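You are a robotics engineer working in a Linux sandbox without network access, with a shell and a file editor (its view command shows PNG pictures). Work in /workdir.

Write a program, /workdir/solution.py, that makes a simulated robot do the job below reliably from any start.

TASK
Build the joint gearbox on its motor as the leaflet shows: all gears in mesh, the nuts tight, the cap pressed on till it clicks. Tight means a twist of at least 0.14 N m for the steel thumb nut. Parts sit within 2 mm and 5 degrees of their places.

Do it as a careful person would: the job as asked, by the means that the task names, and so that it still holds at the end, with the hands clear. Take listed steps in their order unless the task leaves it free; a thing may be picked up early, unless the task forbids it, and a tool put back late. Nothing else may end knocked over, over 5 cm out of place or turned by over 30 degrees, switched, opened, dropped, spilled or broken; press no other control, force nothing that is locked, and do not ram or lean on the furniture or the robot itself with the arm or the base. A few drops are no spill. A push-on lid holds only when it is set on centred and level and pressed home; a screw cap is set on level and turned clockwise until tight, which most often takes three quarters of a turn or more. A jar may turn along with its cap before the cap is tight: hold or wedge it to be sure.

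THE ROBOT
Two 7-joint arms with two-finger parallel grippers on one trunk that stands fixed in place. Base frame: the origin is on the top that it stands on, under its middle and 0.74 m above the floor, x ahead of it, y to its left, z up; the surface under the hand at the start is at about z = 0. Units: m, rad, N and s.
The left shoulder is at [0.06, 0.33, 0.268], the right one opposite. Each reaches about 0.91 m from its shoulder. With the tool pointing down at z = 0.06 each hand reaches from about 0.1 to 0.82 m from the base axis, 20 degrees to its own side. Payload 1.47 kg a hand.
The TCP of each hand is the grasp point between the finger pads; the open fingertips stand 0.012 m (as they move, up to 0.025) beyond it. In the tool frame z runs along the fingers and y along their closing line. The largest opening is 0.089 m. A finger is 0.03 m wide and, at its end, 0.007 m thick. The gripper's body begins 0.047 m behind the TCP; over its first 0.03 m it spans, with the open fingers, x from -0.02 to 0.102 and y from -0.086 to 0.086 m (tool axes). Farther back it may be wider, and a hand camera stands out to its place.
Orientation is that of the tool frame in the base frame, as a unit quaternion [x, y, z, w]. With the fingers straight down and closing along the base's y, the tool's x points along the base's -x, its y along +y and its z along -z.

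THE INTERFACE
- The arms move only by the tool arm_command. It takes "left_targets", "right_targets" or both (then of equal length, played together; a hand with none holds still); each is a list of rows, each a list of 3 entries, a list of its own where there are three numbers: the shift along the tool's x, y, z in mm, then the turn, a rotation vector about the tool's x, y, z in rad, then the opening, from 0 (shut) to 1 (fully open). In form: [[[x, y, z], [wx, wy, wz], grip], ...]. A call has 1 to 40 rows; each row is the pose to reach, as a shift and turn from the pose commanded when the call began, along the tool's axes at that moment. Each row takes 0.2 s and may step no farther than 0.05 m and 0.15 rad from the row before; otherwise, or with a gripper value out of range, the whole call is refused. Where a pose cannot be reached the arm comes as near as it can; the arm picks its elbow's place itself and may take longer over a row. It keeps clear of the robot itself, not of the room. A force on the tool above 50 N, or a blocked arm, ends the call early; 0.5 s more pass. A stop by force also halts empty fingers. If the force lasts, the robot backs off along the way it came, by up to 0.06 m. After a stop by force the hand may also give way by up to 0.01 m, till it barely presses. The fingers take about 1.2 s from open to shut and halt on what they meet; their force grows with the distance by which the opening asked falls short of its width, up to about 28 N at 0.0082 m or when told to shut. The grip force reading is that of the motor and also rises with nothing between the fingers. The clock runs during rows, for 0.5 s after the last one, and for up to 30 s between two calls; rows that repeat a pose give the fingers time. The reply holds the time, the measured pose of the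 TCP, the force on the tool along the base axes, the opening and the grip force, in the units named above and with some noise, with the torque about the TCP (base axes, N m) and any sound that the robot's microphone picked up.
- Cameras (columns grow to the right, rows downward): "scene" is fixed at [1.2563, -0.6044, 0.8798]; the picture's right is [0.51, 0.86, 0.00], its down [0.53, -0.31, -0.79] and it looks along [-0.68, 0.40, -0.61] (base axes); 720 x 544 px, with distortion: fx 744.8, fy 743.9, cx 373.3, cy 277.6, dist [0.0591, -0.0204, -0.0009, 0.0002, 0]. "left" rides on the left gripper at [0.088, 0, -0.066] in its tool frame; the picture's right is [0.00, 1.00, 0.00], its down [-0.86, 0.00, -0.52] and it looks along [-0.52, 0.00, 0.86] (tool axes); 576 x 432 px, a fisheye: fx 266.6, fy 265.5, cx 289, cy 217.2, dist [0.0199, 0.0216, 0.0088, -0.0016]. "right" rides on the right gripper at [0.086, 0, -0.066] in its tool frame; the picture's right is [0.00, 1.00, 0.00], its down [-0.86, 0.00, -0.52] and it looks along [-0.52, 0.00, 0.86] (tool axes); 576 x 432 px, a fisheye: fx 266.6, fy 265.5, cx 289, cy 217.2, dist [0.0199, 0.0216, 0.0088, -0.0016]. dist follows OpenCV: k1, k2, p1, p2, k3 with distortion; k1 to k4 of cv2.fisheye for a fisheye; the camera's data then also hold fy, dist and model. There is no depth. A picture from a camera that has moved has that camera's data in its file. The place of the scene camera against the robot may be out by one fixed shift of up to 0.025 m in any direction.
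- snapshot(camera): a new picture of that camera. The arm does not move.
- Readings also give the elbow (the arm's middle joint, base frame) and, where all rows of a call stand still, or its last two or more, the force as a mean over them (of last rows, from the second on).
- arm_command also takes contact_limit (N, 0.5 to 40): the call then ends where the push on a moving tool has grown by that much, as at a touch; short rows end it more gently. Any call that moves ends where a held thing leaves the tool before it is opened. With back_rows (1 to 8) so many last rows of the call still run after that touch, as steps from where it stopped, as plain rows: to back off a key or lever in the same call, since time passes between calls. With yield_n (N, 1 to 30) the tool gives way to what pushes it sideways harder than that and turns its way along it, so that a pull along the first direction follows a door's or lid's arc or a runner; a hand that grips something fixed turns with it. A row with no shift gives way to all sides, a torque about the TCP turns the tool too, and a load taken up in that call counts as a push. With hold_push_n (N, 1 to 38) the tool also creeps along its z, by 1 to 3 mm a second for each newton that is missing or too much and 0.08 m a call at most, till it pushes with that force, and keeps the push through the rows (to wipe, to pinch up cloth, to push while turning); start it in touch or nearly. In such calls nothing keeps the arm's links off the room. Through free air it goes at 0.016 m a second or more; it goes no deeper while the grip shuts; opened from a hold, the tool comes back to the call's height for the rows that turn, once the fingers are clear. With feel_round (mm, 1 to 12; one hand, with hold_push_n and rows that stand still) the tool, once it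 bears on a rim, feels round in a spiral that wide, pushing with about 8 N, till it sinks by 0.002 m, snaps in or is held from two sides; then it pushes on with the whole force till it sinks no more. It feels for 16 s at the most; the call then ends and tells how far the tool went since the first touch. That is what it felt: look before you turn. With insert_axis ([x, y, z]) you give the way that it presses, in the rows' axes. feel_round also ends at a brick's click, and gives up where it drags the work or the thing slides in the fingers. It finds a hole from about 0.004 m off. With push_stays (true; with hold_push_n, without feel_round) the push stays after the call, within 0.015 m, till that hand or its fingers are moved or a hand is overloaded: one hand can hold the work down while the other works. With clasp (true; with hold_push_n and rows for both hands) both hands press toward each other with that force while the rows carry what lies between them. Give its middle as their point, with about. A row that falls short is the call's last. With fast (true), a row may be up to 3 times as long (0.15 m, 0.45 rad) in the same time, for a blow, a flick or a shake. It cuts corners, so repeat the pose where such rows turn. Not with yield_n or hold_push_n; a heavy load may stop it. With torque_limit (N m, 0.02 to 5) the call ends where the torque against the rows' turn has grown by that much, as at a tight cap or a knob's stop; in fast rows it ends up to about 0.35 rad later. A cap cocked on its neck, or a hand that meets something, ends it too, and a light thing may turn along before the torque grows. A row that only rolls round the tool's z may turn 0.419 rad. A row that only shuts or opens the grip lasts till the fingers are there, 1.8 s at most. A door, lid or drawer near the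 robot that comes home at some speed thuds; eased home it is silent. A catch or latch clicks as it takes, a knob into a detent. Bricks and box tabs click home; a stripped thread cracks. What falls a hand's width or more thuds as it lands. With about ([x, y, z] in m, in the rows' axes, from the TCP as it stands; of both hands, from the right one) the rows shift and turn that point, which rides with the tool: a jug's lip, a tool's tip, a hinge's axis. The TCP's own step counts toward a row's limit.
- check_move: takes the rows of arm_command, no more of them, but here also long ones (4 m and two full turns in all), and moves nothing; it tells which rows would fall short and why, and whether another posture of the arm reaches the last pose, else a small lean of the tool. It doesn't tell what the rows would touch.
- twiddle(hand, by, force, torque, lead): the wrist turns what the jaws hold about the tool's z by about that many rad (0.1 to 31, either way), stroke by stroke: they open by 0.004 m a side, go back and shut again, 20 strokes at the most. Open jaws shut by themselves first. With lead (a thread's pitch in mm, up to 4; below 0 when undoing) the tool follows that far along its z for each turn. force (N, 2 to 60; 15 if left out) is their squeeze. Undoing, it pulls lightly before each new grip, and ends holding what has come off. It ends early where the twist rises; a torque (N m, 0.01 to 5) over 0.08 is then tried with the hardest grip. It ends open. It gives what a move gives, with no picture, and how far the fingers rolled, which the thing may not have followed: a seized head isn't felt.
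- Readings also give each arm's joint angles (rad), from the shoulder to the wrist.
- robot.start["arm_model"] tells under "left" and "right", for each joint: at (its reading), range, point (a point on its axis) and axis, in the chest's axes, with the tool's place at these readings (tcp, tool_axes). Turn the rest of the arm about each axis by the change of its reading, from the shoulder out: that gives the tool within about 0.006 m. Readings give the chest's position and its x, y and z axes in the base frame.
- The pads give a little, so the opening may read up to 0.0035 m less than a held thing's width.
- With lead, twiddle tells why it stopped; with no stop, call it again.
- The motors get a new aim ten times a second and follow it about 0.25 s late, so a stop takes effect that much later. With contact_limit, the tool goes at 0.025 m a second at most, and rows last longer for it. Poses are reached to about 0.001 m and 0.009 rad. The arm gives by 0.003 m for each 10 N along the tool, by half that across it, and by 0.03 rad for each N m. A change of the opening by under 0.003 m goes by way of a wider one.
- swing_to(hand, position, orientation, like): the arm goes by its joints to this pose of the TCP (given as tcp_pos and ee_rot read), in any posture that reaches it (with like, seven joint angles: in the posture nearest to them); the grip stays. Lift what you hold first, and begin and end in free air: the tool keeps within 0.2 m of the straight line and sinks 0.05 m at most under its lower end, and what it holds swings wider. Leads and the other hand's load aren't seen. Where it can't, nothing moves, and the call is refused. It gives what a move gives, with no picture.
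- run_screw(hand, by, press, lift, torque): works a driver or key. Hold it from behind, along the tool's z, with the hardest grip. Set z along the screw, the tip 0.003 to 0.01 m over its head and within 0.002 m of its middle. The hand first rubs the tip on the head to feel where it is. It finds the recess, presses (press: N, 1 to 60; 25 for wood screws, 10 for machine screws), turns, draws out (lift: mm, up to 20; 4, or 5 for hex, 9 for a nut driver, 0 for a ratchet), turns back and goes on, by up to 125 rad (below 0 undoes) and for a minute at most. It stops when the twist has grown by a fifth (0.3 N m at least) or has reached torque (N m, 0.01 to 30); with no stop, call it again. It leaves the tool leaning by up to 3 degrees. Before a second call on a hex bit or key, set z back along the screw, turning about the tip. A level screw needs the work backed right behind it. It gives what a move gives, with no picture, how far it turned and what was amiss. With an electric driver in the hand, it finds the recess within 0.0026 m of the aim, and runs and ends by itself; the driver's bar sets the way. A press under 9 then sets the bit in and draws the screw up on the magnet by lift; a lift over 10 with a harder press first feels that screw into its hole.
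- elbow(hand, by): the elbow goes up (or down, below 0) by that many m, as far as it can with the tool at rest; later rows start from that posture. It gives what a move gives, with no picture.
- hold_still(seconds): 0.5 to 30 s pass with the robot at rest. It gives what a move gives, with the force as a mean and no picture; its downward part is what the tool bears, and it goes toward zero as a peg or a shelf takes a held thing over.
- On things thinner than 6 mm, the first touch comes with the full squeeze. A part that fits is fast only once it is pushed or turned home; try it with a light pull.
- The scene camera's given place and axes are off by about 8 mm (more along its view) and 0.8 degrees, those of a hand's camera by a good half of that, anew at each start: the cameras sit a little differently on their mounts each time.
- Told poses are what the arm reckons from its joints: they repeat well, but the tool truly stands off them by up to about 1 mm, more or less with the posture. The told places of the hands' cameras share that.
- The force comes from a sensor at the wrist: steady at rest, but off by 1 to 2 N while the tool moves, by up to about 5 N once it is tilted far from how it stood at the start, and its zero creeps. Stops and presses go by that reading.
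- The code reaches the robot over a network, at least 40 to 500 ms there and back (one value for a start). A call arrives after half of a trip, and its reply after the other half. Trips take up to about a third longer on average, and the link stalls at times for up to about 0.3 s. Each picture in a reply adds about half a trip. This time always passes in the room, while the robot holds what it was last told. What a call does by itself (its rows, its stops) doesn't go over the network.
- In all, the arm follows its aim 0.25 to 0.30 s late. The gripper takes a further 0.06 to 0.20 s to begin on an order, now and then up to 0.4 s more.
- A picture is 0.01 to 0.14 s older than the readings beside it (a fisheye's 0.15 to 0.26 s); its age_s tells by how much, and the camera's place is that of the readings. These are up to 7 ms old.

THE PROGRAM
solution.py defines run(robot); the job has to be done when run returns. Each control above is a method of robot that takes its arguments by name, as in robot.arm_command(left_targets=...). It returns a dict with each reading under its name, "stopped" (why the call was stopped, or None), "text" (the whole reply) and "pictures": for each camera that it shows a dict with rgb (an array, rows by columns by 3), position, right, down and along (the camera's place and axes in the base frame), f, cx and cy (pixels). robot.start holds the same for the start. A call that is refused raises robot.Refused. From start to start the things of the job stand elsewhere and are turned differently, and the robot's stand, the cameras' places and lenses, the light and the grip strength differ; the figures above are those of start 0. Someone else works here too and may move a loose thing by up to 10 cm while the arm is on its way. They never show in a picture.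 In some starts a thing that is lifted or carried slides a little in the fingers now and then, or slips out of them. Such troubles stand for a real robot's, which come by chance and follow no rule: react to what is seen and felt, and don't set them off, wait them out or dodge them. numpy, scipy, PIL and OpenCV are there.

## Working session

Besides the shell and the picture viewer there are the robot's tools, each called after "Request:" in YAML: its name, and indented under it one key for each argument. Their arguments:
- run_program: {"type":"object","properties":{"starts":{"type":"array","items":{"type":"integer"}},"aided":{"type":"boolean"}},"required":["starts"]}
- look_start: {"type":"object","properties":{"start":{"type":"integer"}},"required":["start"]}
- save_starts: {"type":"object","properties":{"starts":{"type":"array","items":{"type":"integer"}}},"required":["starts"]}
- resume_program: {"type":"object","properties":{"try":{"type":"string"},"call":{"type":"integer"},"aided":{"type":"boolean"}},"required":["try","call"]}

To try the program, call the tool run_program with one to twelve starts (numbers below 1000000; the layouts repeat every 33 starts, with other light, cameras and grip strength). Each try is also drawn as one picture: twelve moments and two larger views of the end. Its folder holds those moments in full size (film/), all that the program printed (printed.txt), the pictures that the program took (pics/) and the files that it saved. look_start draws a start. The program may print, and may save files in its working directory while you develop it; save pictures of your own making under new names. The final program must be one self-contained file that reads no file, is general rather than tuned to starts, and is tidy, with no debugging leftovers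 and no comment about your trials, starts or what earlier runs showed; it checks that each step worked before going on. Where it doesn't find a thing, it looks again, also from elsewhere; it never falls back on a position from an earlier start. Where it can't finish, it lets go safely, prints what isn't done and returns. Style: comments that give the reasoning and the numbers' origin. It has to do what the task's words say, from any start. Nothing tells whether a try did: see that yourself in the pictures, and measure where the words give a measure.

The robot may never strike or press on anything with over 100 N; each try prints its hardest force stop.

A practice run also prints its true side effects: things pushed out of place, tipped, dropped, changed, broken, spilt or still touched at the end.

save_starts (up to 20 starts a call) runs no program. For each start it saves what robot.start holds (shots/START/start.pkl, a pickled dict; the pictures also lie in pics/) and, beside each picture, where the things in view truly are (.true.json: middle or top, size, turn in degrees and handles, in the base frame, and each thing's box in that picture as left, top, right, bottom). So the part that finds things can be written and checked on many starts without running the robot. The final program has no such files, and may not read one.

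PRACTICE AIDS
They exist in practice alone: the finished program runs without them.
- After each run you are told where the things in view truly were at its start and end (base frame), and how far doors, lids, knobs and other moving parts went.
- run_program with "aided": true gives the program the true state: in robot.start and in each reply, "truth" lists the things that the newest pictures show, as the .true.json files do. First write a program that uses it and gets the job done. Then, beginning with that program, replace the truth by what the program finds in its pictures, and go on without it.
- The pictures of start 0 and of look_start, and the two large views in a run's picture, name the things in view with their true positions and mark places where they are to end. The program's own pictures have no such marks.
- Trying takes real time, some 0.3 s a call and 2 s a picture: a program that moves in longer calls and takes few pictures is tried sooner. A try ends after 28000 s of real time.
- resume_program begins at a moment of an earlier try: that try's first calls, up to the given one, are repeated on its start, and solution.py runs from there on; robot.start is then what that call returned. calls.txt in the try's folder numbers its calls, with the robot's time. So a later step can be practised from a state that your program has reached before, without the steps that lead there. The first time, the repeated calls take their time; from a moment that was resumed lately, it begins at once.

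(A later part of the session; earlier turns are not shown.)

View /workdir/runs/037_start1019/film.png

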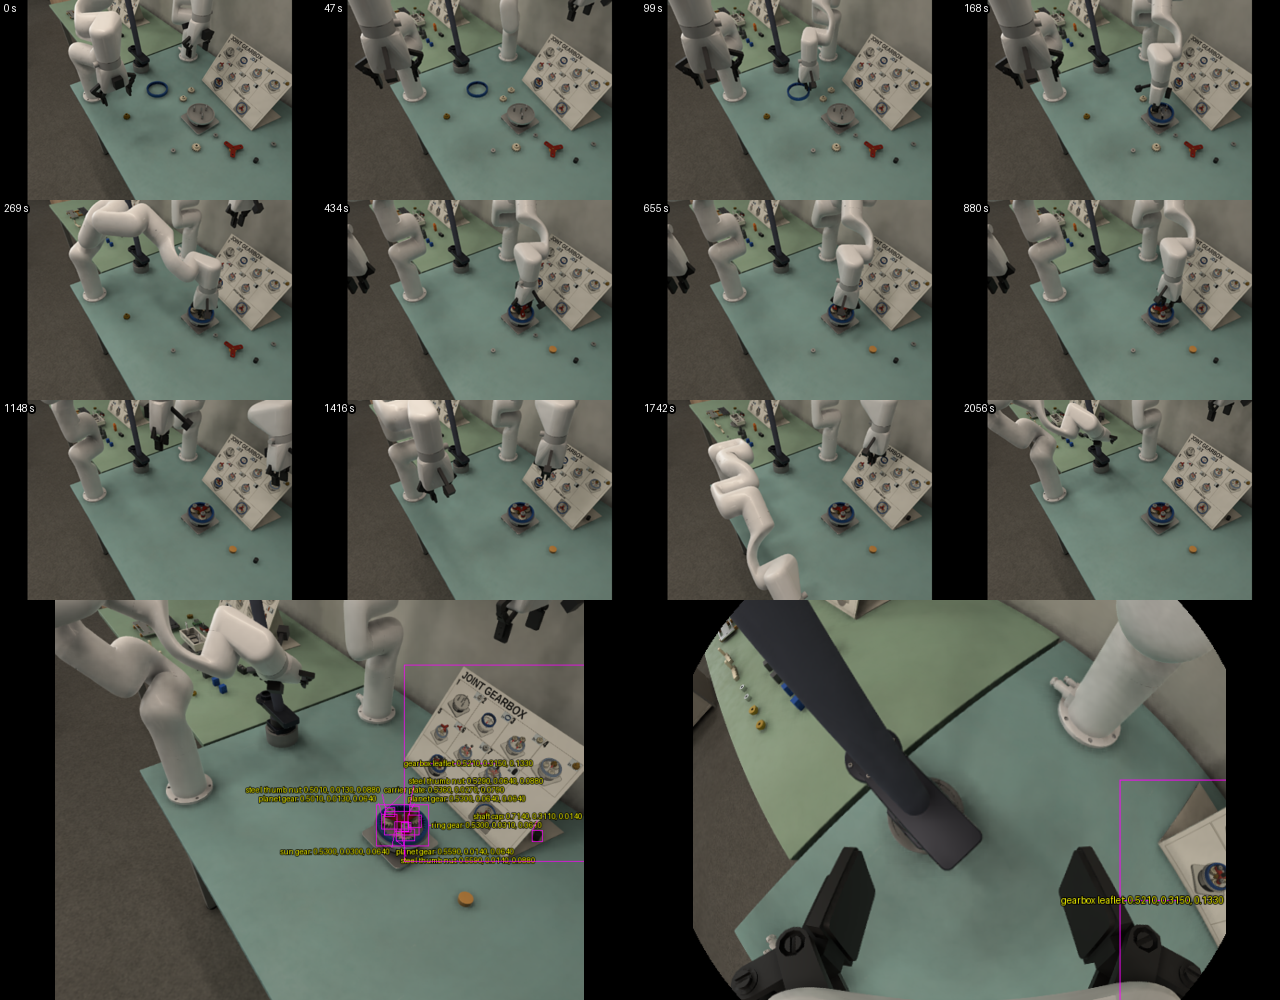

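```bash
cd /workdir; cat src/60_job.py
```

```text
# ============================================== The job ==============================================

HOVER = 0.075               # over a grasp: the whole part shows, at about 0.7 mm a pixel
LIFT = 0.05                 # of a carried part: over all others, yet no long way to fall
OVER_MOTOR = 0.122          # the height of a carried part's foot before it is lowered
LEANS = (0.0, -0.35, -0.7, -1.0, 0.6)   # for what lies out of upright reach; below 0 the camera is on top
LEAN_LIMITS = (-1.03, 0.63)             # beyond them the gripper's motor or its camera meets the table
NUT_TORQUE = 0.2            # the task asks for 0.14 at least
PATIENCE = 900              # for getting hold of one part; a search of the whole bench takes about 150 s
# Where to search from: how far and which way from the motor, and how the camera is turned against that.
LOOKOUTS = [(radius, index * 2 * np.pi / count, twist)
            for radius, count, twist in ((0.0, 3, 1.0), (0.22, 8, 0.0), (0.30, 8, np.pi)) for index in range(count)]

Grasp = namedtuple("Grasp", "reach style width opening")


def top_grasps(part, lean, offset=0.0):
    """Places and axes of the tool from which the fingers close on the part from over its top, and how
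    wide it is there. `offset` moves it off the middle of the pads."""
    kind, width, tips = part.kind, part.kind.width, part.kind.tips
    if kind is RING:            # across its wall, with the inner pad on two teeth
        spokes = np.repeat(np.arange(0, 42, 2) * kind.period, 2)
        yaws, spots = spokes + np.resize([0.5, -0.5], 42) * np.pi, 0.055 * heading(spokes)
    elif kind is CARRIER:       # leaning fingers would not centre in its fork; they take an arm
        by_arm = bool(lean or offset)
        spokes, width = np.repeat(np.arange(3) * THIRD, 2), 0.02 if by_arm else width
        yaws = spokes + np.resize([0, np.pi], 6) + (0 if by_arm else np.pi / 2)
        spots = (0.031 + abs(offset) if by_arm else CARRIER_ARM - width / 2) * heading(spokes)
        tips = tips if part.standing else 0.001
    else:                       # a planet off the pads' middle, so that the fingers fit inside the ring
        yaws = np.arange(24) * np.pi / 12
        spots = heading(yaws) * (offset or 0.006 * (kind is PLANET and not lean))
    # Leaning fingers hold near their lower corner.
    axes, corner, tip = pointing_down(yaws, lean), FINGER_HALF_WIDTH * np.sign(lean), tip_length(width)
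    places = spots - axes @ [corner * 2 / 3, 0, tip]
    places[:, 2] = tips - (axes @ [corner, 0, tip])[:, 2]
    places, axes = part.place + places @ part.axes.T, part.axes @ axes
    lowest = places[:, 2] + axes[:, 2, 2] * tip - np.abs(axes[:, 2, :2]) @ [FINGER_HALF_WIDTH, width / 2 + 0.012]
    places[:, 2] += np.maximum(0.001 - lowest, 0)
    level = np.abs(axes[:, 2, 1]) < 0.25        # or a finger would land on the part as it comes down
    return places[level], axes[level], width


def side_grasps(part, lean, turns):
    """The same for a toppled part: across its widest drum, with the hand turned by `turns` from the
    bearing of its axis. Leaning the hand the other way then turns it toward upright."""
    (radius, low, high), axis = DRUMS[part.kind][0], part.axes[:, 2]
    waist, tip = part.place + axis * (low + high) / 2, tip_length(2 * radius)
    # The pads reach well past the waist, but their lower corner stays 1 mm over the ground.
    depth = 0.3 * radius
    spare = waist[2] - part.lowest - 0.001 - depth * np.cos(lean)
    shift = np.sign(lean) * max(FINGER_HALF_WIDTH - spare / max(abs(np.sin(lean)), 1e-3), 0)
    axes = pointing_down(bearing(axis) + (np.arange(12) * np.pi / 6 if abs(axis[2]) > 0.95 else np.array(turns)), lean)
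    return waist - axes @ [shift, 0, tip - depth], axes, 2 * radius


def pinches(part):
    """Grasps with upright fingers on whatever sticks out of a cramped spot, the deepest and squarest
    first. Rubber pads hold up to about 0.5 rad off square, unless both touch only with their ends."""
    spokes = heading(np.arange(72) * np.pi / 36)
    skin = np.vstack([radius * spokes + UP * z for radius, *ends in DRUMS[part.kind] for z in np.linspace(*ends, 9)])
    skin = part.place + skin @ part.axes.T
    summit, found = at_height(part.middle, skin[:, 2].max()), []
    for yaw, offset, bite in itertools.product(np.arange(18) * np.pi / 18, (0, 0.01, -0.01), (0.012, 0.008, 0.005)):
        axes = pointing_down(yaw + np.array([0, np.pi]))
        points = (skin - summit) @ axes[0]
        points = points[(np.abs(points[:, 0] - offset) < FINGER_HALF_WIDTH) & (points[:, 2] < bite)]
        if len(points):
            one, two = (points[across > across.max() - 0.0004].mean(0) for across in (-points[:, 1], points[:, 1]))
            width = two[1] - one[1]
            skew = np.arctan2(np.linalg.norm((two - one)[::2]), width)
            if skew < 0.5 and min(one[2], two[2]) < bite - 0.0015 and width > 0.008:
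                place = summit + axes[0] @ [offset, one[1] + width / 2, bite - tip_length(width)]
                found.append((skew + 20 * abs(offset) - 40 * bite, (np.array([place, place]), axes, width)))
    return [style for _, style in sorted(found, key=lambda pinch: pinch[0])]


def grasps(part):
    """All styles of grasp, the best first. The last ones are only good for getting a part out of a corner."""
    styles = []
    if part.kind not in DRUMS or part.slope < 0.6:
        styles += [top_grasps(part, lean) for lean in LEANS]
        styles += [top_grasps(part, 0.0, offset) for offset in (0.01, -0.01)]
    if part.kind in DRUMS and not part.standing:
        styles += [side_grasps(part, lean, [np.pi * (lean > 0)]) for lean in (*LEAN_LIMITS, -0.7, 0.3)]
        styles += [side_grasps(part, lean, [0, np.pi]) for lean in LEANS]
    return [style for style in styles if len(style[0])] + (pinches(part) if part.kind in DRUMS else [])


def righting_lean(held):
    """The lean of the hand that brings a held part nearest to upright. A gear falls onto its foot from
    up to 0.9 rad, but does not stay on its edge; short of that it is laid on its rim and its hub."""
    axis, middle = held.axes[:, 2], np.mean(LEAN_LIMITS)
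    upright = wrap(np.arctan2(-axis[0], -axis[2]) - middle) + middle
    short = upright - np.clip(upright, *LEAN_LIMITS)
    if held.kind in (PLANET, SUN) and abs(short) > 0.9:
        (rim, _, _), (hub, low, high) = DRUMS[held.kind]
        upright -= np.sign(short) * (np.pi / 2 + np.arctan2(rim - hub, high - low))
    return np.clip(upright, *LEAN_LIMITS)


def is_seated(part):
    """Whether no side of a part stands high. What could hold one up is 4.1 mm high at the least."""
    return part.place[2] + part.slope * part.kind.radius < part.kind.home + 0.0028


def best_of(reaches):
    return min((reach for reach in reaches if reach), key=lambda reach: reach.cost, default=None)


class Job:
    def __init__(self, robot):
        self.robot, self.room = robot, Room()
        self.hands = [Hand(robot, side, self.room) for side in SIDES]
        self.hands[0].other, self.hands[1].other = self.hands[::-1]
        self.built = []         # (kind, its stud or None) of what is on the motor
        self.ring_angle = 0.0
        self.lifted_at = None   # where the last part was picked up
        self.used_spots = []    # where parts have been set down
        self.misses = []        # parts that turned out not to be there, or could not be grasped
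        self.sweeps = 0         # how often the whole bench has been searched since a part was last picked up
        self.swept = []         # the views from each lookout of the sweep under way
        self.step_began = 0.0   # by the robot's clock
        self.tumbled = set()    # kinds of which a part may no longer stand upright
        self.gallery = []       # views of the motor as it was after the last step
        self.stray = None       # a part that has, or may have, fallen on the motor

    @property
    def time(self):
        return max(hand.time for hand in self.hands)

    @property
    def overdue(self):
        return self.time > self.step_began + PATIENCE

    # ---- Getting to know the place ----

    def size_up(self):
        """Finds the motor and the leaflet roughly. Till they are known, the hands can safely look
        elsewhere only by rising and turning on the spot."""
        for twist in (1.2, -2.4, 1.2):
            views = [hand.look() for hand in self.hands]
            scene = self.hands[0].view(self.robot.snapshot(camera="scene")["pictures"]["scene"], own=False)
            motor, quality = fit_motor([scene] + views, find_motor([scene] + views))
            if quality > 0.35 and self.set_room([scene] + views, motor, doubt=0.02):
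                return
            for hand in self.hands:
                hand.move(at_height(hand.place, min(hand.place[2] + 0.04, 0.42)), turn(UP * twist) @ hand.axes)
        raise Trouble("the motor and the leaflet were not found")

    def set_room(self, views, motor, doubt):
        """The bench ends at a wall behind the leaflet."""
        leaflet, toward, quality = fit_leaflet(views, motor)
        if quality > 0.12:
            self.room.motor, self.room.leaflet, self.room.doubt = motor, leaflet, doubt
            self.room.wall = (toward, motor.middle @ toward + BENCH_DEPTH / 2)
        return quality > 0.12

    def look_from(self, hands, place, yaw, lean):
        """A view from about that pose; nearer to the arm or turned a little if it has to be."""
        shifts, turns = (a.ravel() for a in np.meshgrid([0, 0.04, 0.08], [0, 0.35, -0.35]))
        axes, extra = pointing_down(yaw + turns, lean), 30 * shifts + np.abs(turns)
        reach = best_of(hand.reach(place + np.outer(shifts, unit(at_height(hand.arm.shoulder - place, 0))),
                                   axes, extra=extra) for hand in hands)
        if reach:
            with suppress(NoWay):
                reach.hand.travel(reach.posture)
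                return reach.hand.look()
        return None

    def circle_round(self, hands, place, yaws, back=0.0, lean=0.0):
        """Views from these sides, with the hand that far `back` from the place."""
        views = [self.look_from(hands, place - back * heading(yaw), yaw, lean) for yaw in yaws]
        return [view for view in views if view]

    def learn(self, hand):
        """Calibrates a hand's camera on the bare motor. Turning over one spot shows where the tool's
        axis is in the picture; two heights give its direction. The high views also show the parts."""
        hand.grip(FULL_OPENING)
        first = bearing(self.room.motor.middle - hand.arm.shoulder) + np.pi
        rounds = []
        for height, way in ((0.15, 1), (0.28, -1)):
            yaws = first + way * THIRD * np.arange(-1, 2)
            rounds.append(self.circle_round([hand], self.room.motor.middle + UP * height, yaws))
            if len(rounds[0]) < 2:
                raise Trouble(f"the {hand.side} hand can't get over the motor")
            hand.mount, motor, miss = calibrate(sum(rounds, []), hand.told_mount, self.room.motor)
            note("calibrated", len(rounds[-1]), hand.side, (hand.mount - hand.told_mount) / MM, motor.middle / MM, np.degrees(motor.square), miss)
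        if miss > 0.8:
            raise Trouble(f"the {hand.side} camera's views of the motor don't agree")
        motor.stud = find_stud(rounds[0], motor) if hand.other.motor is None else hand.other.motor.stud
        motor.stud += wrap(motor.square - motor.stud, np.pi / 2)
        hand.motor, self.gallery = motor, rounds[0]
        self.set_room(sum(rounds, []), motor, doubt=0.003)
        for view in rounds[1]:
            spot(view, self.room)

    def get_ready(self):
        """The arm with less room goes second, so that the other has made way."""
        for hand in self.hands:
            hand.motor, hand.mount = None, hand.told_mount
        self.size_up()
        for hand in sorted(self.hands, key=lambda hand: -hand.slack(hand.q).min()):
            self.learn(hand)

    def candidates(self, kind):
        """What has been sighted of a kind, the likeliest first."""
        def worth(part):
            misses = sum(miss.kind is kind and apart(miss.place, part.place) < 0.02 for miss in self.misses)
            return part.trust - 10 * kind.radius - 0.4 * misses

        return sorted((part for part in self.room.parts if part.kind is kind and worth(part) > 0), key=worth)[::-1]

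    def search(self, kind):
        """Looks over the bench from one place after another, till a part of that kind shows. After a
        false alarm it goes on where it left off; each sweep is turned a little against the last."""
        while not self.candidates(kind):
            if self.sweeps == 3 or self.overdue:
                raise Lost(kind)
            radius, angle, twist = LOOKOUTS[len(self.swept)]
            angle += self.sweeps * np.pi / 12
            place = self.room.motor.middle + radius * heading(angle) + UP * 0.25
            self.swept.append(self.circle_round(self.hands, place, [angle + twist]))
            for view in self.swept[-1]:
                spot(view, self.room)
            if len(self.swept) == len(LOOKOUTS):
                views, self.swept, self.sweeps = sum(self.swept, []), [], self.sweeps + 1
                if not self.candidates(kind):
                    self.misses.clear()     # with nothing else to go by, those get another try
                    for view in views:
                        spot(view, self.room, missing=kind)
        return self.candidates(kind)[0]

    def examine(self, part):
        """Finds out from four sides how a part lies that may have tumbled."""
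        kind, room = part.kind, self.room
        part.trust = min(part.trust, 10 * kind.radius + 0.3)       # any new sighting counts for more
        yaws = bearing(room.motor.middle - part.place) + np.pi / 4 + np.arange(4) * np.pi / 2
        over = at_height(part.place, 0.07 + kind.radius / 2)
        views = self.circle_round(self.hands, over, yaws, back=0.02)
        if len(views) < 3:      # far out or close to a column, only a leaning hand gets near
            views += self.circle_round(self.hands, over, yaws, back=-0.05, lean=-0.8)
        for view in views:
            spot(view, room)
            view.maps[kind][view.covered(room.solids())] = np.nan
        sighting, part = part, self.sighted(kind, part.middle)
        if part is None:
            self.misses.append(sighting)
        else:
            seen, quality = identify(views, part, 0.014, (-0.001, 0.016)) if views else (part, 0.0)
            note("examined", len(views), kind.name, seen.middle / MM, "slope", np.degrees(seen.slope), "az", np.degrees(bearing(seen.axes[:, 2])), "low", seen.lowest / MM, quality)
            if quality > 0.2:
                room.parts[room.parts.index(part)] = replace(seen, trust=part.trust + 0.5)
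            else:
                self.misses.append(part)

    def find_stray(self):
        """Takes the last views of the motor again, and sees whether a part has come to lie on it."""
< truncated lines 260-486 >
...o come close over are taken 2 mm lower."""
        soles = np.array([(x, side * (opening / 2 + out), tip_length(opening) - back)
                          for x in np.linspace(-1, 1, 7) * FINGER_HALF_WIDTH for side in (-1, 1)
                          for out, back in ((0, 0), (FINGER_THICKNESS, 0), (0.013, 0.012), (0.023, 0.031))])
        points = places[:, None] + soles @ axes.transpose(0, 2, 1)
        drums = [(None, SHAFT_RADIUS, SHAFT_TOP), (None, RIM_OUTER, TRAY_FLOOR - 0.002)]
        drums += [(stud, *size) for stud in range(3) for size in ((PIN_RADIUS, SHOULDER), (THREAD_RADIUS, STUD_TOP))]
        for kind, stud in self.built:
            for radius, _, top in DRUMS.get(kind, ()):
                drums.append((stud, radius, kind.home + top - 0.002 * (top == TEETH)))
            drums += [(arm, 0.01, NUT.home - 0.002) for arm in (None, 0, 1, 2) if kind is CARRIER]
        z, radial = points[..., 2], apart(points, motor.middle)
        square = np.abs((points - motor.middle) @ turn(UP * motor.square))[..., :2].max(-1)
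        gaps = [outside(apart(points, motor.seat(stud, 0)) - radius, z - top) for stud, radius, top in drums]
        gaps.append(outside(square - PLATE_HALF, z - PLATE_TOP + 0.002))
        if self.built:
            gaps.append(outside(np.maximum(RING_BORE - radial, radial - RIM_OUTER), z - RING.home - RING.height))
        return np.min(gaps, (0, 2))

    def reach_in(self, hand, places, axes, rise, width, opening):
        """The best of several tool poses on the motor, or None; 3 mm round the fingers is room enough."""
        room = np.minimum(*(self.finger_room(hand.motor, places, axes, size) for size in (width, opening)))
        if (room < -0.0015).all():
            return None
        extra = np.where(room < -0.0015, np.inf, 600 * np.maximum(0.003 - room, 0))
        reach = hand.reach(places, axes, rise, self.room.motor, extra, opening)
        if reach: note("fit room", room[reach.index] / MM)
        return reach

    def home_angles(self, kind, motor, stud):
        """The angles at which a part may go in. Teeth that meet have rolled equal arcs, so the
        ring's turn from a gap facing the stud sets the turn of that planet and of the sun."""
        spoke = motor.stud + (stud or 0) * THIRD
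        rolled = wrap(self.ring_angle - spoke, RING.period) * RING.repeats
        first = spoke + {PLANET: rolled / PLANET.repeats, SUN: -rolled / SUN.repeats}.get(kind, 0)
        count = kind.repeats if kind in (PLANET, SUN, CARRIER) else 24
        return first + np.arange(count) * 2 * np.pi / count

    def plan_fit(self, hand):
        """The best way to bring the held part home, and the stud that it goes on."""
        held, kind = hand.held, hand.held.kind
        studs = [stud for stud in range(3) if (kind, stud) not in self.built] if COUNTS[kind] > 1 else [None]
        options = [(stud, angle) for stud in studs for angle in self.home_angles(kind, hand.motor, stud)]
        axes = turn(np.outer([angle for _, angle in options], UP)) @ held.axes.T
        places = np.array([hand.motor.seat(stud, kind.home) for stud, _ in options]) - axes @ held.place
        reach = self.reach_in(hand, places, axes, OVER_MOTOR - kind.home, kind.width, kind.width + 0.005)
        if reach is None:
            raise Trouble(f"there is no room for the {hand.side} hand on the motor")
        return reach, options[reach.index][0]

    def bring_near(self, hand, reach):
        """Stays low as far as the motor's side, if there is such a way."""
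        part, middle = hand.holding(), self.room.motor.middle
        side = middle + unit(at_height(part.place - middle, 0)) * (RIM_OUTER + part.kind.radius + 0.035)
        place = side + UP * LIFT - reach.axes @ hand.held.place
        (posture,), (good,) = hand.arm.solve(place[None], reach.axes[None], reach.posture[None])
        if good and apart(part.place, middle) > apart(side, middle) and hand.slack(posture).min() > 0:
            with suppress(NoWay):
                hand.travel(posture)

    def carry(self, hand):
        """Takes the held part over its place, and allows for how it has shifted on the way."""
        reach, _ = self.plan_fit(hand)
        self.bring_near(hand, reach)
        for _ in range(3):
            hand.travel(reach.posture)
            view = hand.look()
            self.check_motor(hand, view)
            if self.check_hold(hand, view).slope > 0.12:
                raise Trouble(f"the {hand.held.kind.name} hangs askew in the fingers")
            reach, stud = self.plan_fit(hand)
            if apart(reach.place, hand.place) < 0.02 and np.linalg.norm(rotvec(hand.axes.T @ reach.axes)) < 0.35:
                return reach, stud
        raise Trouble(f"the {hand.held.kind.name} keeps shifting in the fingers")

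    def lay_in(self, hand, reach):
        """Lowers the ring into the tray. The rim is only 4.1 mm high, and the ring may have slid as far
        in the fingers, so it is the camera that tells whether it is down."""
        hand.lower(reach.place - UP * 0.0005, reach.axes, RIM_TOP - RING.home + 0.012, limit=8)
        for _ in range(3):
            ring = self.check_hold(hand, hand.look())
            note("high", (ring.place[2] - RING.home) / MM, np.degrees(ring.tilt), (hand.place - reach.place) / MM)
            if is_seated(ring):
                break
            if ring.slope > 0.02:    # one side is in the tray; that way lies the room for the other
                hand.move(hand.aim[0] + unit(at_height(ring.axes[:, 2], 0)) * 0.0015, step=0.001, contact_limit=8)
            else:
                hand.move(rest=1, hold_push_n=3, feel_round=4)
            rest = max(hand.holding().place[2] - RING.home + 0.001, 0)
            hand.move(hand.aim[0] - UP * rest, step=0.002, contact_limit=8)
        return True

    @staticmethod
    def slide_on(hand, reach):
        """Lowers a planet, the sun or the carrier over its posts. Where it bears on a post, the hand feels
        round for the bore; where teeth bear on teeth, it turns the gear to and fro. That is 10 mm or more
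        above the seat, so a stop below is the seat itself, met early by a part that has slid in the fingers."""
        kind = hand.held.kind
        hand.lower(reach.place - UP * 0.0005, reach.axes, SHAFT_TOP - kind.home + 0.012, limit=8)
        for attempt in range(6):
            high = hand.place[2] - reach.place[2]
            note("high", high / MM, (hand.place - reach.place) / MM)
            if high < (0.008 if attempt or kind is CARRIER else 0.002):
                return True
            if high < RING.height + 0.003 and kind is not CARRIER:
                hand.wiggle(kind.period / 2)
            else:
                hand.move(rest=1, hold_push_n=3, feel_round=4)
            hand.move(at_height(hand.aim[0], reach.place[2] - 0.0005), step=0.002, contact_limit=8)
        raise Trouble(f"the {kind.name} stays {high / MM:.0f} mm above its seat")

    def screw_on(self, hand, reach):
        """Sets a nut on its stud, turns it down and tells whether it came tight. Its thread, of pitch
        1 mm, begins 5.5 mm above its seat; the stud's top is 11 mm above it."""
        hand.lower(reach.place + UP * 0.005, reach.axes, 0.016, limit=3)
        hand.move(rest=3, hold_push_n=4)
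        for _ in range(3):
            nut = self.check_hold(hand, hand.look())
            note("nut high", (nut.place[2] - NUT.home) / MM, (hand.place - reach.place) / MM)
            if nut.place[2] < NUT.home + 0.008:
                break
            hand.move(rest=1, hold_push_n=4, feel_round=3)
        else:
            raise Trouble("the nut did not find its stud")
        hand.held = None
        hand.grip(hand.width + 0.005)
        rolled = 0
        while rolled < 70:      # twice the thread's 5.5 turns
            # The tool follows the lead only roughly, so the fingertips are set by the head's lower edge anew.
            foot = NUT.home + max(0.0055 - rolled / (2 * np.pi) * MM, 0)
            hand.move(at_height(hand.aim[0], foot + 0.005 + tip_length(NUT.width)), step=0.005)
            reply = hand.twiddle(by=11, lead=1.0, torque=NUT_TORQUE)
            rolled += max(reply.get("fingers rolled", 0), 5)
            note("twiddle", (hand.place - reach.place)[:2] / MM, (hand.place[2] - tip_length(NUT.width) - foot) / MM, (reply["stopped"] or "")[:60], reply.get("fingers rolled"), rolled)
            if "torque asked" in (reply["stopped"] or ""):
                return True
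        return False

    def press_on(self, hand, reach):
        """Pushes the cap onto the shaft and tells whether it clicked. That takes about 17 N, in its last
        millimetre; if it slides in the fingers before that, the shut fingertips press on its top."""
        hand.sounds = ""
        high = hand.lower(reach.place, reach.axes, SHAFT_TOP - CAP.home + 0.012, limit=5)
        note("cap high", high / MM)
        for _ in range(2):
            if high > 0.006:        # on the shaft's top, 12 mm above its seat
                hand.move(rest=1, hold_push_n=3, feel_round=4)
            hand.move(at_height(hand.aim[0], reach.place[2] - 0.008), step=0.001, contact_limit=24)
            high = hand.place[2] - reach.place[2]
            note("cap", (hand.place - reach.place) / MM, hand.sounds)
            if "snap" in hand.sounds:
                return True
            hand.move(hand.aim[0] + UP * 0.003)
        if high > 0.006:
            raise Trouble("the cap did not find the shaft")
        self.let_go(hand, 0.035)
        hand.grip(0.0)
        top = hand.motor.seat(None, CAP.home + CAP.height + tip_length(0))
        hand.lower(top - UP * 0.008, hand.aim[1], 0.02, limit=35)
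        return "snap" in hand.sounds

    def check_seat(self, hand, kind, stud):
        """Looks from three sides at a part that has been let go. Returns it and the views."""
        motor = hand.motor
        views, yaws = [hand.look()], yaw_of(hand.axes) + THIRD * np.array([1, 2])
        views += self.circle_round([hand], motor.seat(None, 0.16), yaws)
        seat = motor.seat(stud, kind.home)
        part, _ = inspect(views, kind, seat)
        note("inspect", len(views), kind.name, (part.place - seat) / MM, np.degrees(part.angle), np.degrees(part.tilt), _)
        if kind in (RING, PLANET):      # the ring lies loose, and a planet may have turned it
            ring = part if kind is RING else inspect(views, RING, motor.seat(None, RING.home))[0]
            note("ring", np.degrees(ring.angle))
            self.ring_angle = ring.angle
        return part, views

    def take_back(self, hand, part):
        """Takes hold of a part on the motor and lifts it off; a nut is undone."""
        places, axes, width = top_grasps(part, 0.0)
        reach = self.reach_in(hand, places, axes, HOVER, width, width + 0.006)
        if reach is None:
            raise Trouble(f"the {part.kind.name} stands high, and there is no room to take it back")
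        hand.travel(reach.posture)
        hand.grip(width + 0.006)
        self.close_on(part, Grasp(reach, 0, width, width + 0.006))
        if part.kind is NUT:
            held, hand.held = hand.held, None
            for _ in range(4):
                reply = hand.twiddle(by=-11, lead=-1.0)
                note("undo", reply["stopped"], hand.width / MM)
                if reply["stopped"]:
                    break
            hand.grip(0.0)
            hand.held = held
        self.lifted_at = part.place
        self.lift(hand)

    def install(self, kind):
        hand = self.fetch(kind)
        fit = {RING: self.lay_in, NUT: self.screw_on, CAP: self.press_on}.get(kind, self.slide_on)
        for _ in range(4):
            reach, stud = self.carry(hand)
            felt = fit(hand, reach)
            self.let_go(hand, 0.16 - hand.place[2])
            # A black cap among the nuts shows too poorly; its click says more.
            if felt and kind is CAP:
                return self.built.append((kind, stud))
            part, views = self.check_seat(hand, kind, stud)
            if felt and is_seated(part):
                self.gallery = views
                return self.built.append((kind, stud))
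            note("TAKE BACK", felt)
            self.take_back(hand, part)
        raise Trouble(f"the {kind.name} does not go home")

    def recover(self, trouble):
        """Gets the hands empty and clear of things, and looks for what has been dropped."""
        if isinstance(trouble, Slip):
            kind = trouble.part.kind    # it must not be built in, so the motor is the first place to look
            self.tumbled.add(kind)
            self.room.parts = [part for part in self.room.parts if part is not self.stray]
            self.stray = Part(kind, self.room.motor.seat(None, TRAY_FLOOR), trust=2.5 + 10 * kind.radius)
            self.room.parts.append(self.stray)
        for hand in self.hands:
            if not hand.held and hand.jaws == 0:
                hand.grip(hand.width + 0.008)
            if hand.place[2] < 0.15 and hand.move(at_height(hand.place, 0.16), step=0.005, contact_limit=12):
                self.let_go(hand, 0.16 - hand.place[2])     # what it holds is caught
            if hand.held:
                self.put_down(hand)
        if isinstance(trouble, Slip):
            middle = at_height(self.lifted_at + trouble.part.place, 0.5) / 2
            yaws = bearing(self.room.motor.middle - middle) + np.array([0, 2, -2])
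            for view in self.circle_round(self.hands, middle, yaws):
                spot(view, self.room)

    def persist(self, step, tries, trouble=None):
        """Does a step, and after a mishap tidies up and does it again."""
        self.step_began = self.time
        for _ in range(tries):
            try:
                if trouble:
                    self.recover(trouble)
                return step()
            except Lost:
                raise
            except Trouble as new:
                print(f"Trying again: {new}")
                note("TROUBLE", new)
                trouble = new
        raise trouble

    def stand_clear(self):
        """Leaves both hands empty, open and well above the work."""
        for hand in self.hands:
            if hand.place[2] < 0.24:
                hand.move(at_height(hand.place, 0.25))
            hand.grip(FULL_OPENING)


def run(robot):
    job = Job(robot)
    steps = [kind for kind, count in COUNTS.items() for _ in range(count)]
    try:
        job.persist(job.get_ready, 3)
        for kind in steps:
            job.persist(lambda: job.install(kind), 12)
        print("The gearbox is built.")
    except Trouble as trouble:
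        print(f"Stopped, as {trouble}. Not fitted: {', '.join(kind.name for kind in steps[len(job.built):])}.")
    try:
        job.persist(job.stand_clear, 3, Trouble())
    except Trouble as trouble:
        print(f"The hands are not clear, as {trouble}.")
```

```bash
cd /workdir; sed -n 258,488p src/60_job.py
```

```text
        """Takes the last views of the motor again, and sees whether a part has come to lie on it."""
        kind, room, pairs = self.stray.kind, self.room, []
        for before in self.gallery:
            before.hand.travel(before.posture)
            before.hand.grip(before.opening)
            pairs.append((before.hand.look(), before))
        part, quality = find_fallen(pairs, kind, self.gallery[0].hand.motor)
        note("stray", kind.name, *((part.middle / MM, "slope", np.degrees(part.slope), "az", np.degrees(bearing(part.axes[:, 2])), "low", part.lowest / MM) if part else ()), quality)
        room.parts.remove(self.stray)
        self.stray = replace(part, trust=self.stray.trust) if quality > 0.15 else None
        if self.stray:
            room.parts = [other for other in room.parts if not overlap(part, other)] + [self.stray]

    def sighted(self, kind, place):
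        near = [part for part in self.room.parts if part.kind is kind and apart(part.middle, place) < 0.03]
        return min(near, key=lambda part: apart(part.middle, place), default=None)

    # ---- Picking up ----

    def plan_grasp(self, part):
        """The best way to grasp a part; with 7 mm of play a side, if there is room for that."""
        for (style, (places, axes, width)), play in itertools.product(enumerate(grasps(part)), (0.007, 0.003)):
            opening = width + 2 * play
            reach = best_of(self.reach_in(hand, places, axes, HOVER, width, opening) if part is self.stray
                            else hand.reach(places, axes, HOVER, part, opening=opening, ways=retreat(axes))
                            for hand in self.hands)
            if reach:
                return Grasp(reach, style, width, opening)
        return None

    @staticmethod
    def adjust_grasp(part, grasp):
        """Much the same grasp for the part as it has been measured since, or None."""
        hand = grasp.reach.hand
        for style, (places, axes, width) in enumerate(grasps(part)):
            close = apart(places + retreat(axes) * HOVER, hand.place) < 0.03
            close &= np.linalg.norm(rotvec(hand.axes.T @ axes), axis=1) < 0.3
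            if close.any() and abs(width - grasp.width) < 0.002 and (style == 0) == (grasp.style == 0):
                places, axes = places[close], axes[close]
                reach = hand.reach(places, axes, HOVER, part, opening=grasp.opening, ways=retreat(axes))
                if reach and hand.can_go(reach.place, reach.axes):
                    return Grasp(reach, style, width, grasp.opening)
                if reach:
                    note("refused", reach.posture)
                    hand.refused.append(reach.posture)
        return None

    def measure_below(self, hand, part):
        """Measures a part once more from over it, as things get moved. Returns None if it is not as expected."""
        kind, room, view = part.kind, self.room, hand.look()
        if part.standing:       # a toppled nut mirrors the table too well to be spotted from every side
            spot(view, room)
            part = self.sighted(kind, part.middle)
        if part is None or (kind in self.tumbled and not part.examined):
            note("gone", kind.name)
            return None
        seen, quality = measure(view, part, 0.009) if part.standing else track(view, part)
        note("measured", hand.side, kind.name, seen.middle / MM, np.degrees(seen.angle), np.degrees(seen.slope), quality)
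        if quality < (0.15 if part.examined else 0.3):
            self.misses.append(part)
            self.tumbled.add(kind)
            part.examined = False
            return None
        seen.examined = part.examined
        room.parts[room.parts.index(part)] = seen
        on_block = kind is CARRIER and seen.standing and seen.place[2] > 0
        if on_block and all(other.kind is not BLOCK for other in room.parts):
            room.parts.append(Part(BLOCK, at_height(seen.place, 0), trust=np.inf))
        return seen

    def forget_refusals(self):
        for hand in self.hands:
            hand.refused = []

    def approach(self, kind):
        """Brings an open hand over a part of that kind. Returns the part and how to grasp it."""
        for _ in range(16):
            if self.overdue:
                raise Lost(kind)
            part = self.search(kind)
            if kind in self.tumbled and not part.examined:
                self.find_stray() if part is self.stray else self.examine(part)
                continue
            grasp = self.plan_grasp(part)
            if grasp is None:
                note("no grasp", kind.name, part.place / MM)
                self.misses.append(part)
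                self.forget_refusals()
                continue
            hand = grasp.reach.hand
            try:
                hand.travel(grasp.reach.posture)
            except NoWay:       # that posture is now a dead end, so the next plan takes another
                note("no way", kind.name, part.place / MM, hand.side, grasp.style, grasp.reach.posture)
                continue
            note("style", grasp.style, hand.side, grasp.opening / MM)
            hand.grip(grasp.opening)
            if part is self.stray:
                self.misses.append(part)    # should it turn out not to be there, other sightings come up
                return part, grasp
            part = self.measure_below(hand, part)
            grasp = part and self.adjust_grasp(part, grasp)
            if grasp:
                return part, grasp
        raise Trouble(f"no {kind.name} could be measured")

    def close_on(self, part, grasp):
        """Lowers the open fingers round a part, closes them and looks how it sits between them. One
        that has tumbled is known less well, and only has to be held."""
        reach, kind = grasp.reach, part.kind
        hand, exact = reach.hand, part.standing and part is not self.stray
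        part.examined = False       # from now on it may get pushed about
        hand.go(reach.place + reach.way * (HOVER - 0.02), reach.axes)
        high = hand.lower(reach.place, reach.axes, 0.03, limit=6, way=reach.way)
        if high > (0.002 if exact else 0.006):
            raise Trouble(f"the fingers met something beside the {kind.name}")
        if high > 0.002:
            hand.move(hand.aim[0] + UP * 0.001)
        hand.grip(0.0)
        note("grip", kind.name, hand.width / MM, (hand.place - reach.place) / MM)
        if abs(hand.width - grasp.width) > (0.0025 if exact else 0.48 * grasp.width):
            raise Trouble(f"what the fingers closed on was not as wide as a {kind.name}")
        # Closing has pushed the part to the middle between the pads.
        closing = hand.axes[:, 1]
        part = replace(part, place=part.place + closing * ((hand.place - reach.place) @ closing))
        if not exact:
            return hand.hold(part)
        seen, quality = refit(hand.look(), part, unit(np.cross(closing, UP)), 0.012)
        note("gripped", (seen.place - part.place) @ hand.axes / MM, np.degrees(seen.angle - part.angle), quality)
        if quality < 0.15 or apart(seen.place, part.place) > 0.004:
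            raise Trouble(f"the {kind.name} is not in the middle of the fingers")
        hand.hold(seen if kind not in (RING, CARRIER) else part)

    @staticmethod
    def check_hold(hand, view):
        """Sees whether the held part has slid down in the fingers, and returns where it is now."""
        part = hand.holding()
        pads = hand.place + hand.axes[:, 2] * (tip_length(hand.width) - 0.004)
        seen, quality = locate(view, part, pads) if part.kind is RING else refit(view, part, UP, 0.012)
        note("hold", (seen.place - part.place) @ hand.axes / MM, "spin", np.degrees(seen.angle - part.angle), "tilt", np.degrees(seen.tilt), quality)
        if quality < 0.15:
            raise Trouble(f"the {part.kind.name} has shifted in the fingers")
        hand.hold(seen)
        return seen

    def check_motor(self, hand, view):
        """The motor stands loose, so sideways pushes can shift it."""
        motor, quality = track_motor(view, hand.motor)
        shift, spin = motor.middle - hand.motor.middle, motor.square - hand.motor.square
        note("motor", shift / MM, np.degrees(spin), quality)
        if quality > 0.3 and (np.linalg.norm(shift) > 0.0018 or abs(spin) > 0.035):
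            spin *= abs(spin) > 0.02        # less than that is the fit's own error
            for each in self.hands:
                each.motor = Motor(each.motor.middle + shift, each.motor.square + spin, each.motor.stud + spin)
            self.room.motor, self.ring_angle = hand.motor, self.ring_angle + spin

    def lift(self, hand, way=UP):
        """Raises what has just been grasped; with care from the motor, where it may be caught."""
        part = hand.holding()
        outward = at_height(part.middle - self.room.motor.middle, 0)
        under_tray = RIM_OUTER + part.kind.radius + 0.003 - np.linalg.norm(outward)
        if part.middle[2] > TRAY_FLOOR - 0.01:
            return hand.go(hand.aim[0] + UP * (OVER_MOTOR - part.lowest), step=0.005, contact_limit=10)
        if under_tray > 0:
            hand.go(hand.aim[0] + unit(outward) * under_tray + UP * 0.004, step=0.005, contact_limit=10)
        hand.go(hand.aim[0] + way * LIFT + UP * hand.sag, step=0.012)

    def fetch(self, kind):
        """Picks up an upright part of that kind with upright fingers, and returns the hand. One that
        can't be taken so is first set down where it can."""
        for _ in range(10):
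            part, grasp = self.approach(kind)
            hand, ready = grasp.reach.hand, part.standing and part is not self.stray and grasp.style == 0
            self.close_on(part, grasp)
            self.room.parts = [other for other in self.room.parts if other not in (part, self.stray)]
            self.lifted_at, self.stray, self.sweeps, self.swept = part.place, None, 0, []
            self.forget_refusals()
            self.lift(hand, grasp.reach.way)
            if ready:
                return hand
            self.put_down(hand)
        raise Trouble(f"the {kind.name} could not be stood upright within reach")

    def free_spots(self, hand):
        """Spots on the table for what a hand holds, the best first: with room round them, in easy reach,
        ahead of the robot's own columns, near by, and not where a part has been set down before."""
        room, steps = self.room, np.arange(-0.3, 0.31, 0.03)
        grid = np.array(list(itertools.product(steps, steps, [0])))
        spots = room.motor.middle + grid @ turn(UP * room.motor.square).T
        free = np.minimum(room.distance(spots + UP * 0.01), room.part_distance(spots)) - hand.held.kind.radius
        cost = (10 * np.maximum(0.09 - free, 0) + np.abs(apart(spots, hand.arm.shoulder) - 0.45)
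                + 5 * np.maximum(0.22 - spots[:, 0], 0) + apart(spots, hand.place) / 2
                + sum(0.2 * (apart(spots, spot) < 0.05) for spot in self.used_spots))
        return spots[np.argsort(cost)[:12]]

    def put_down(self, hand):
        """Sets the held part on the table, as near to upright as the hand can lean."""
        held, kind, room = hand.held, hand.held.kind, self.room
        spots = np.repeat(self.free_spots(hand), 8, 0)
        axis, lean = held.axes[:, 2], righting_lean(held)
        axes = pointing_down(np.arange(len(spots)) * np.pi / 4, lean)
        middles = axes @ (held.place + axis * kind.height / 2)
        places = spots - middles
        places[:, 2] = max(kind.underside((axes[0] @ axis)[2]) - middles[0, 2],
                           np.abs(axes[0, 2]) @ [FINGER_HALF_WIDTH, 0, tip_length(hand.width)])
        reach = hand.reach(places, axes, LIFT + hand.sag, extra=np.arange(len(spots)) // 8 * 0.1)
        if reach is None:
            raise Trouble(f"there is no free spot for the {kind.name}")
        hand.travel(reach.posture)
        hand.lower(reach.place - UP * 0.002, reach.axes, 0.025 + hand.sag, limit=4)
        part = hand.holding()
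        note("put down", kind.name, part.middle / MM, "lean", lean, "slope", np.degrees(part.slope), "low", part.lowest / MM)
        room.parts.append(Part(kind, at_height(part.middle, 0), part.angle, trust=2 + 10 * kind.radius))
        self.used_spots.append(part.middle)
        self.let_go(hand, HOVER, play=0.006)

    @staticmethod
    def let_go(hand, rise, play=0.0025):
        """Opens just enough to be free, as room is short on the motor, and rises."""
        hand.held = None
        hand.grip(hand.width + 2 * play)
        hand.go(hand.aim[0] + UP * rise, step=0.012)

    # ---- Building ----

    def finger_room(self, motor, places, axes, opening):
        """For each tool pose on the motor, the least distance from the fingers to what stands there.
        Surfaces that they are meant to come close over are taken 2 mm lower."""
        soles = np.array([(x, side * (opening / 2 + out), tip_length(opening) - back)
                          for x in np.linspace(-1, 1, 7) * FINGER_HALF_WIDTH for side in (-1, 1)
                          for out, back in ((0, 0), (FINGER_THICKNESS, 0), (0.013, 0.012), (0.023, 0.031))])
```

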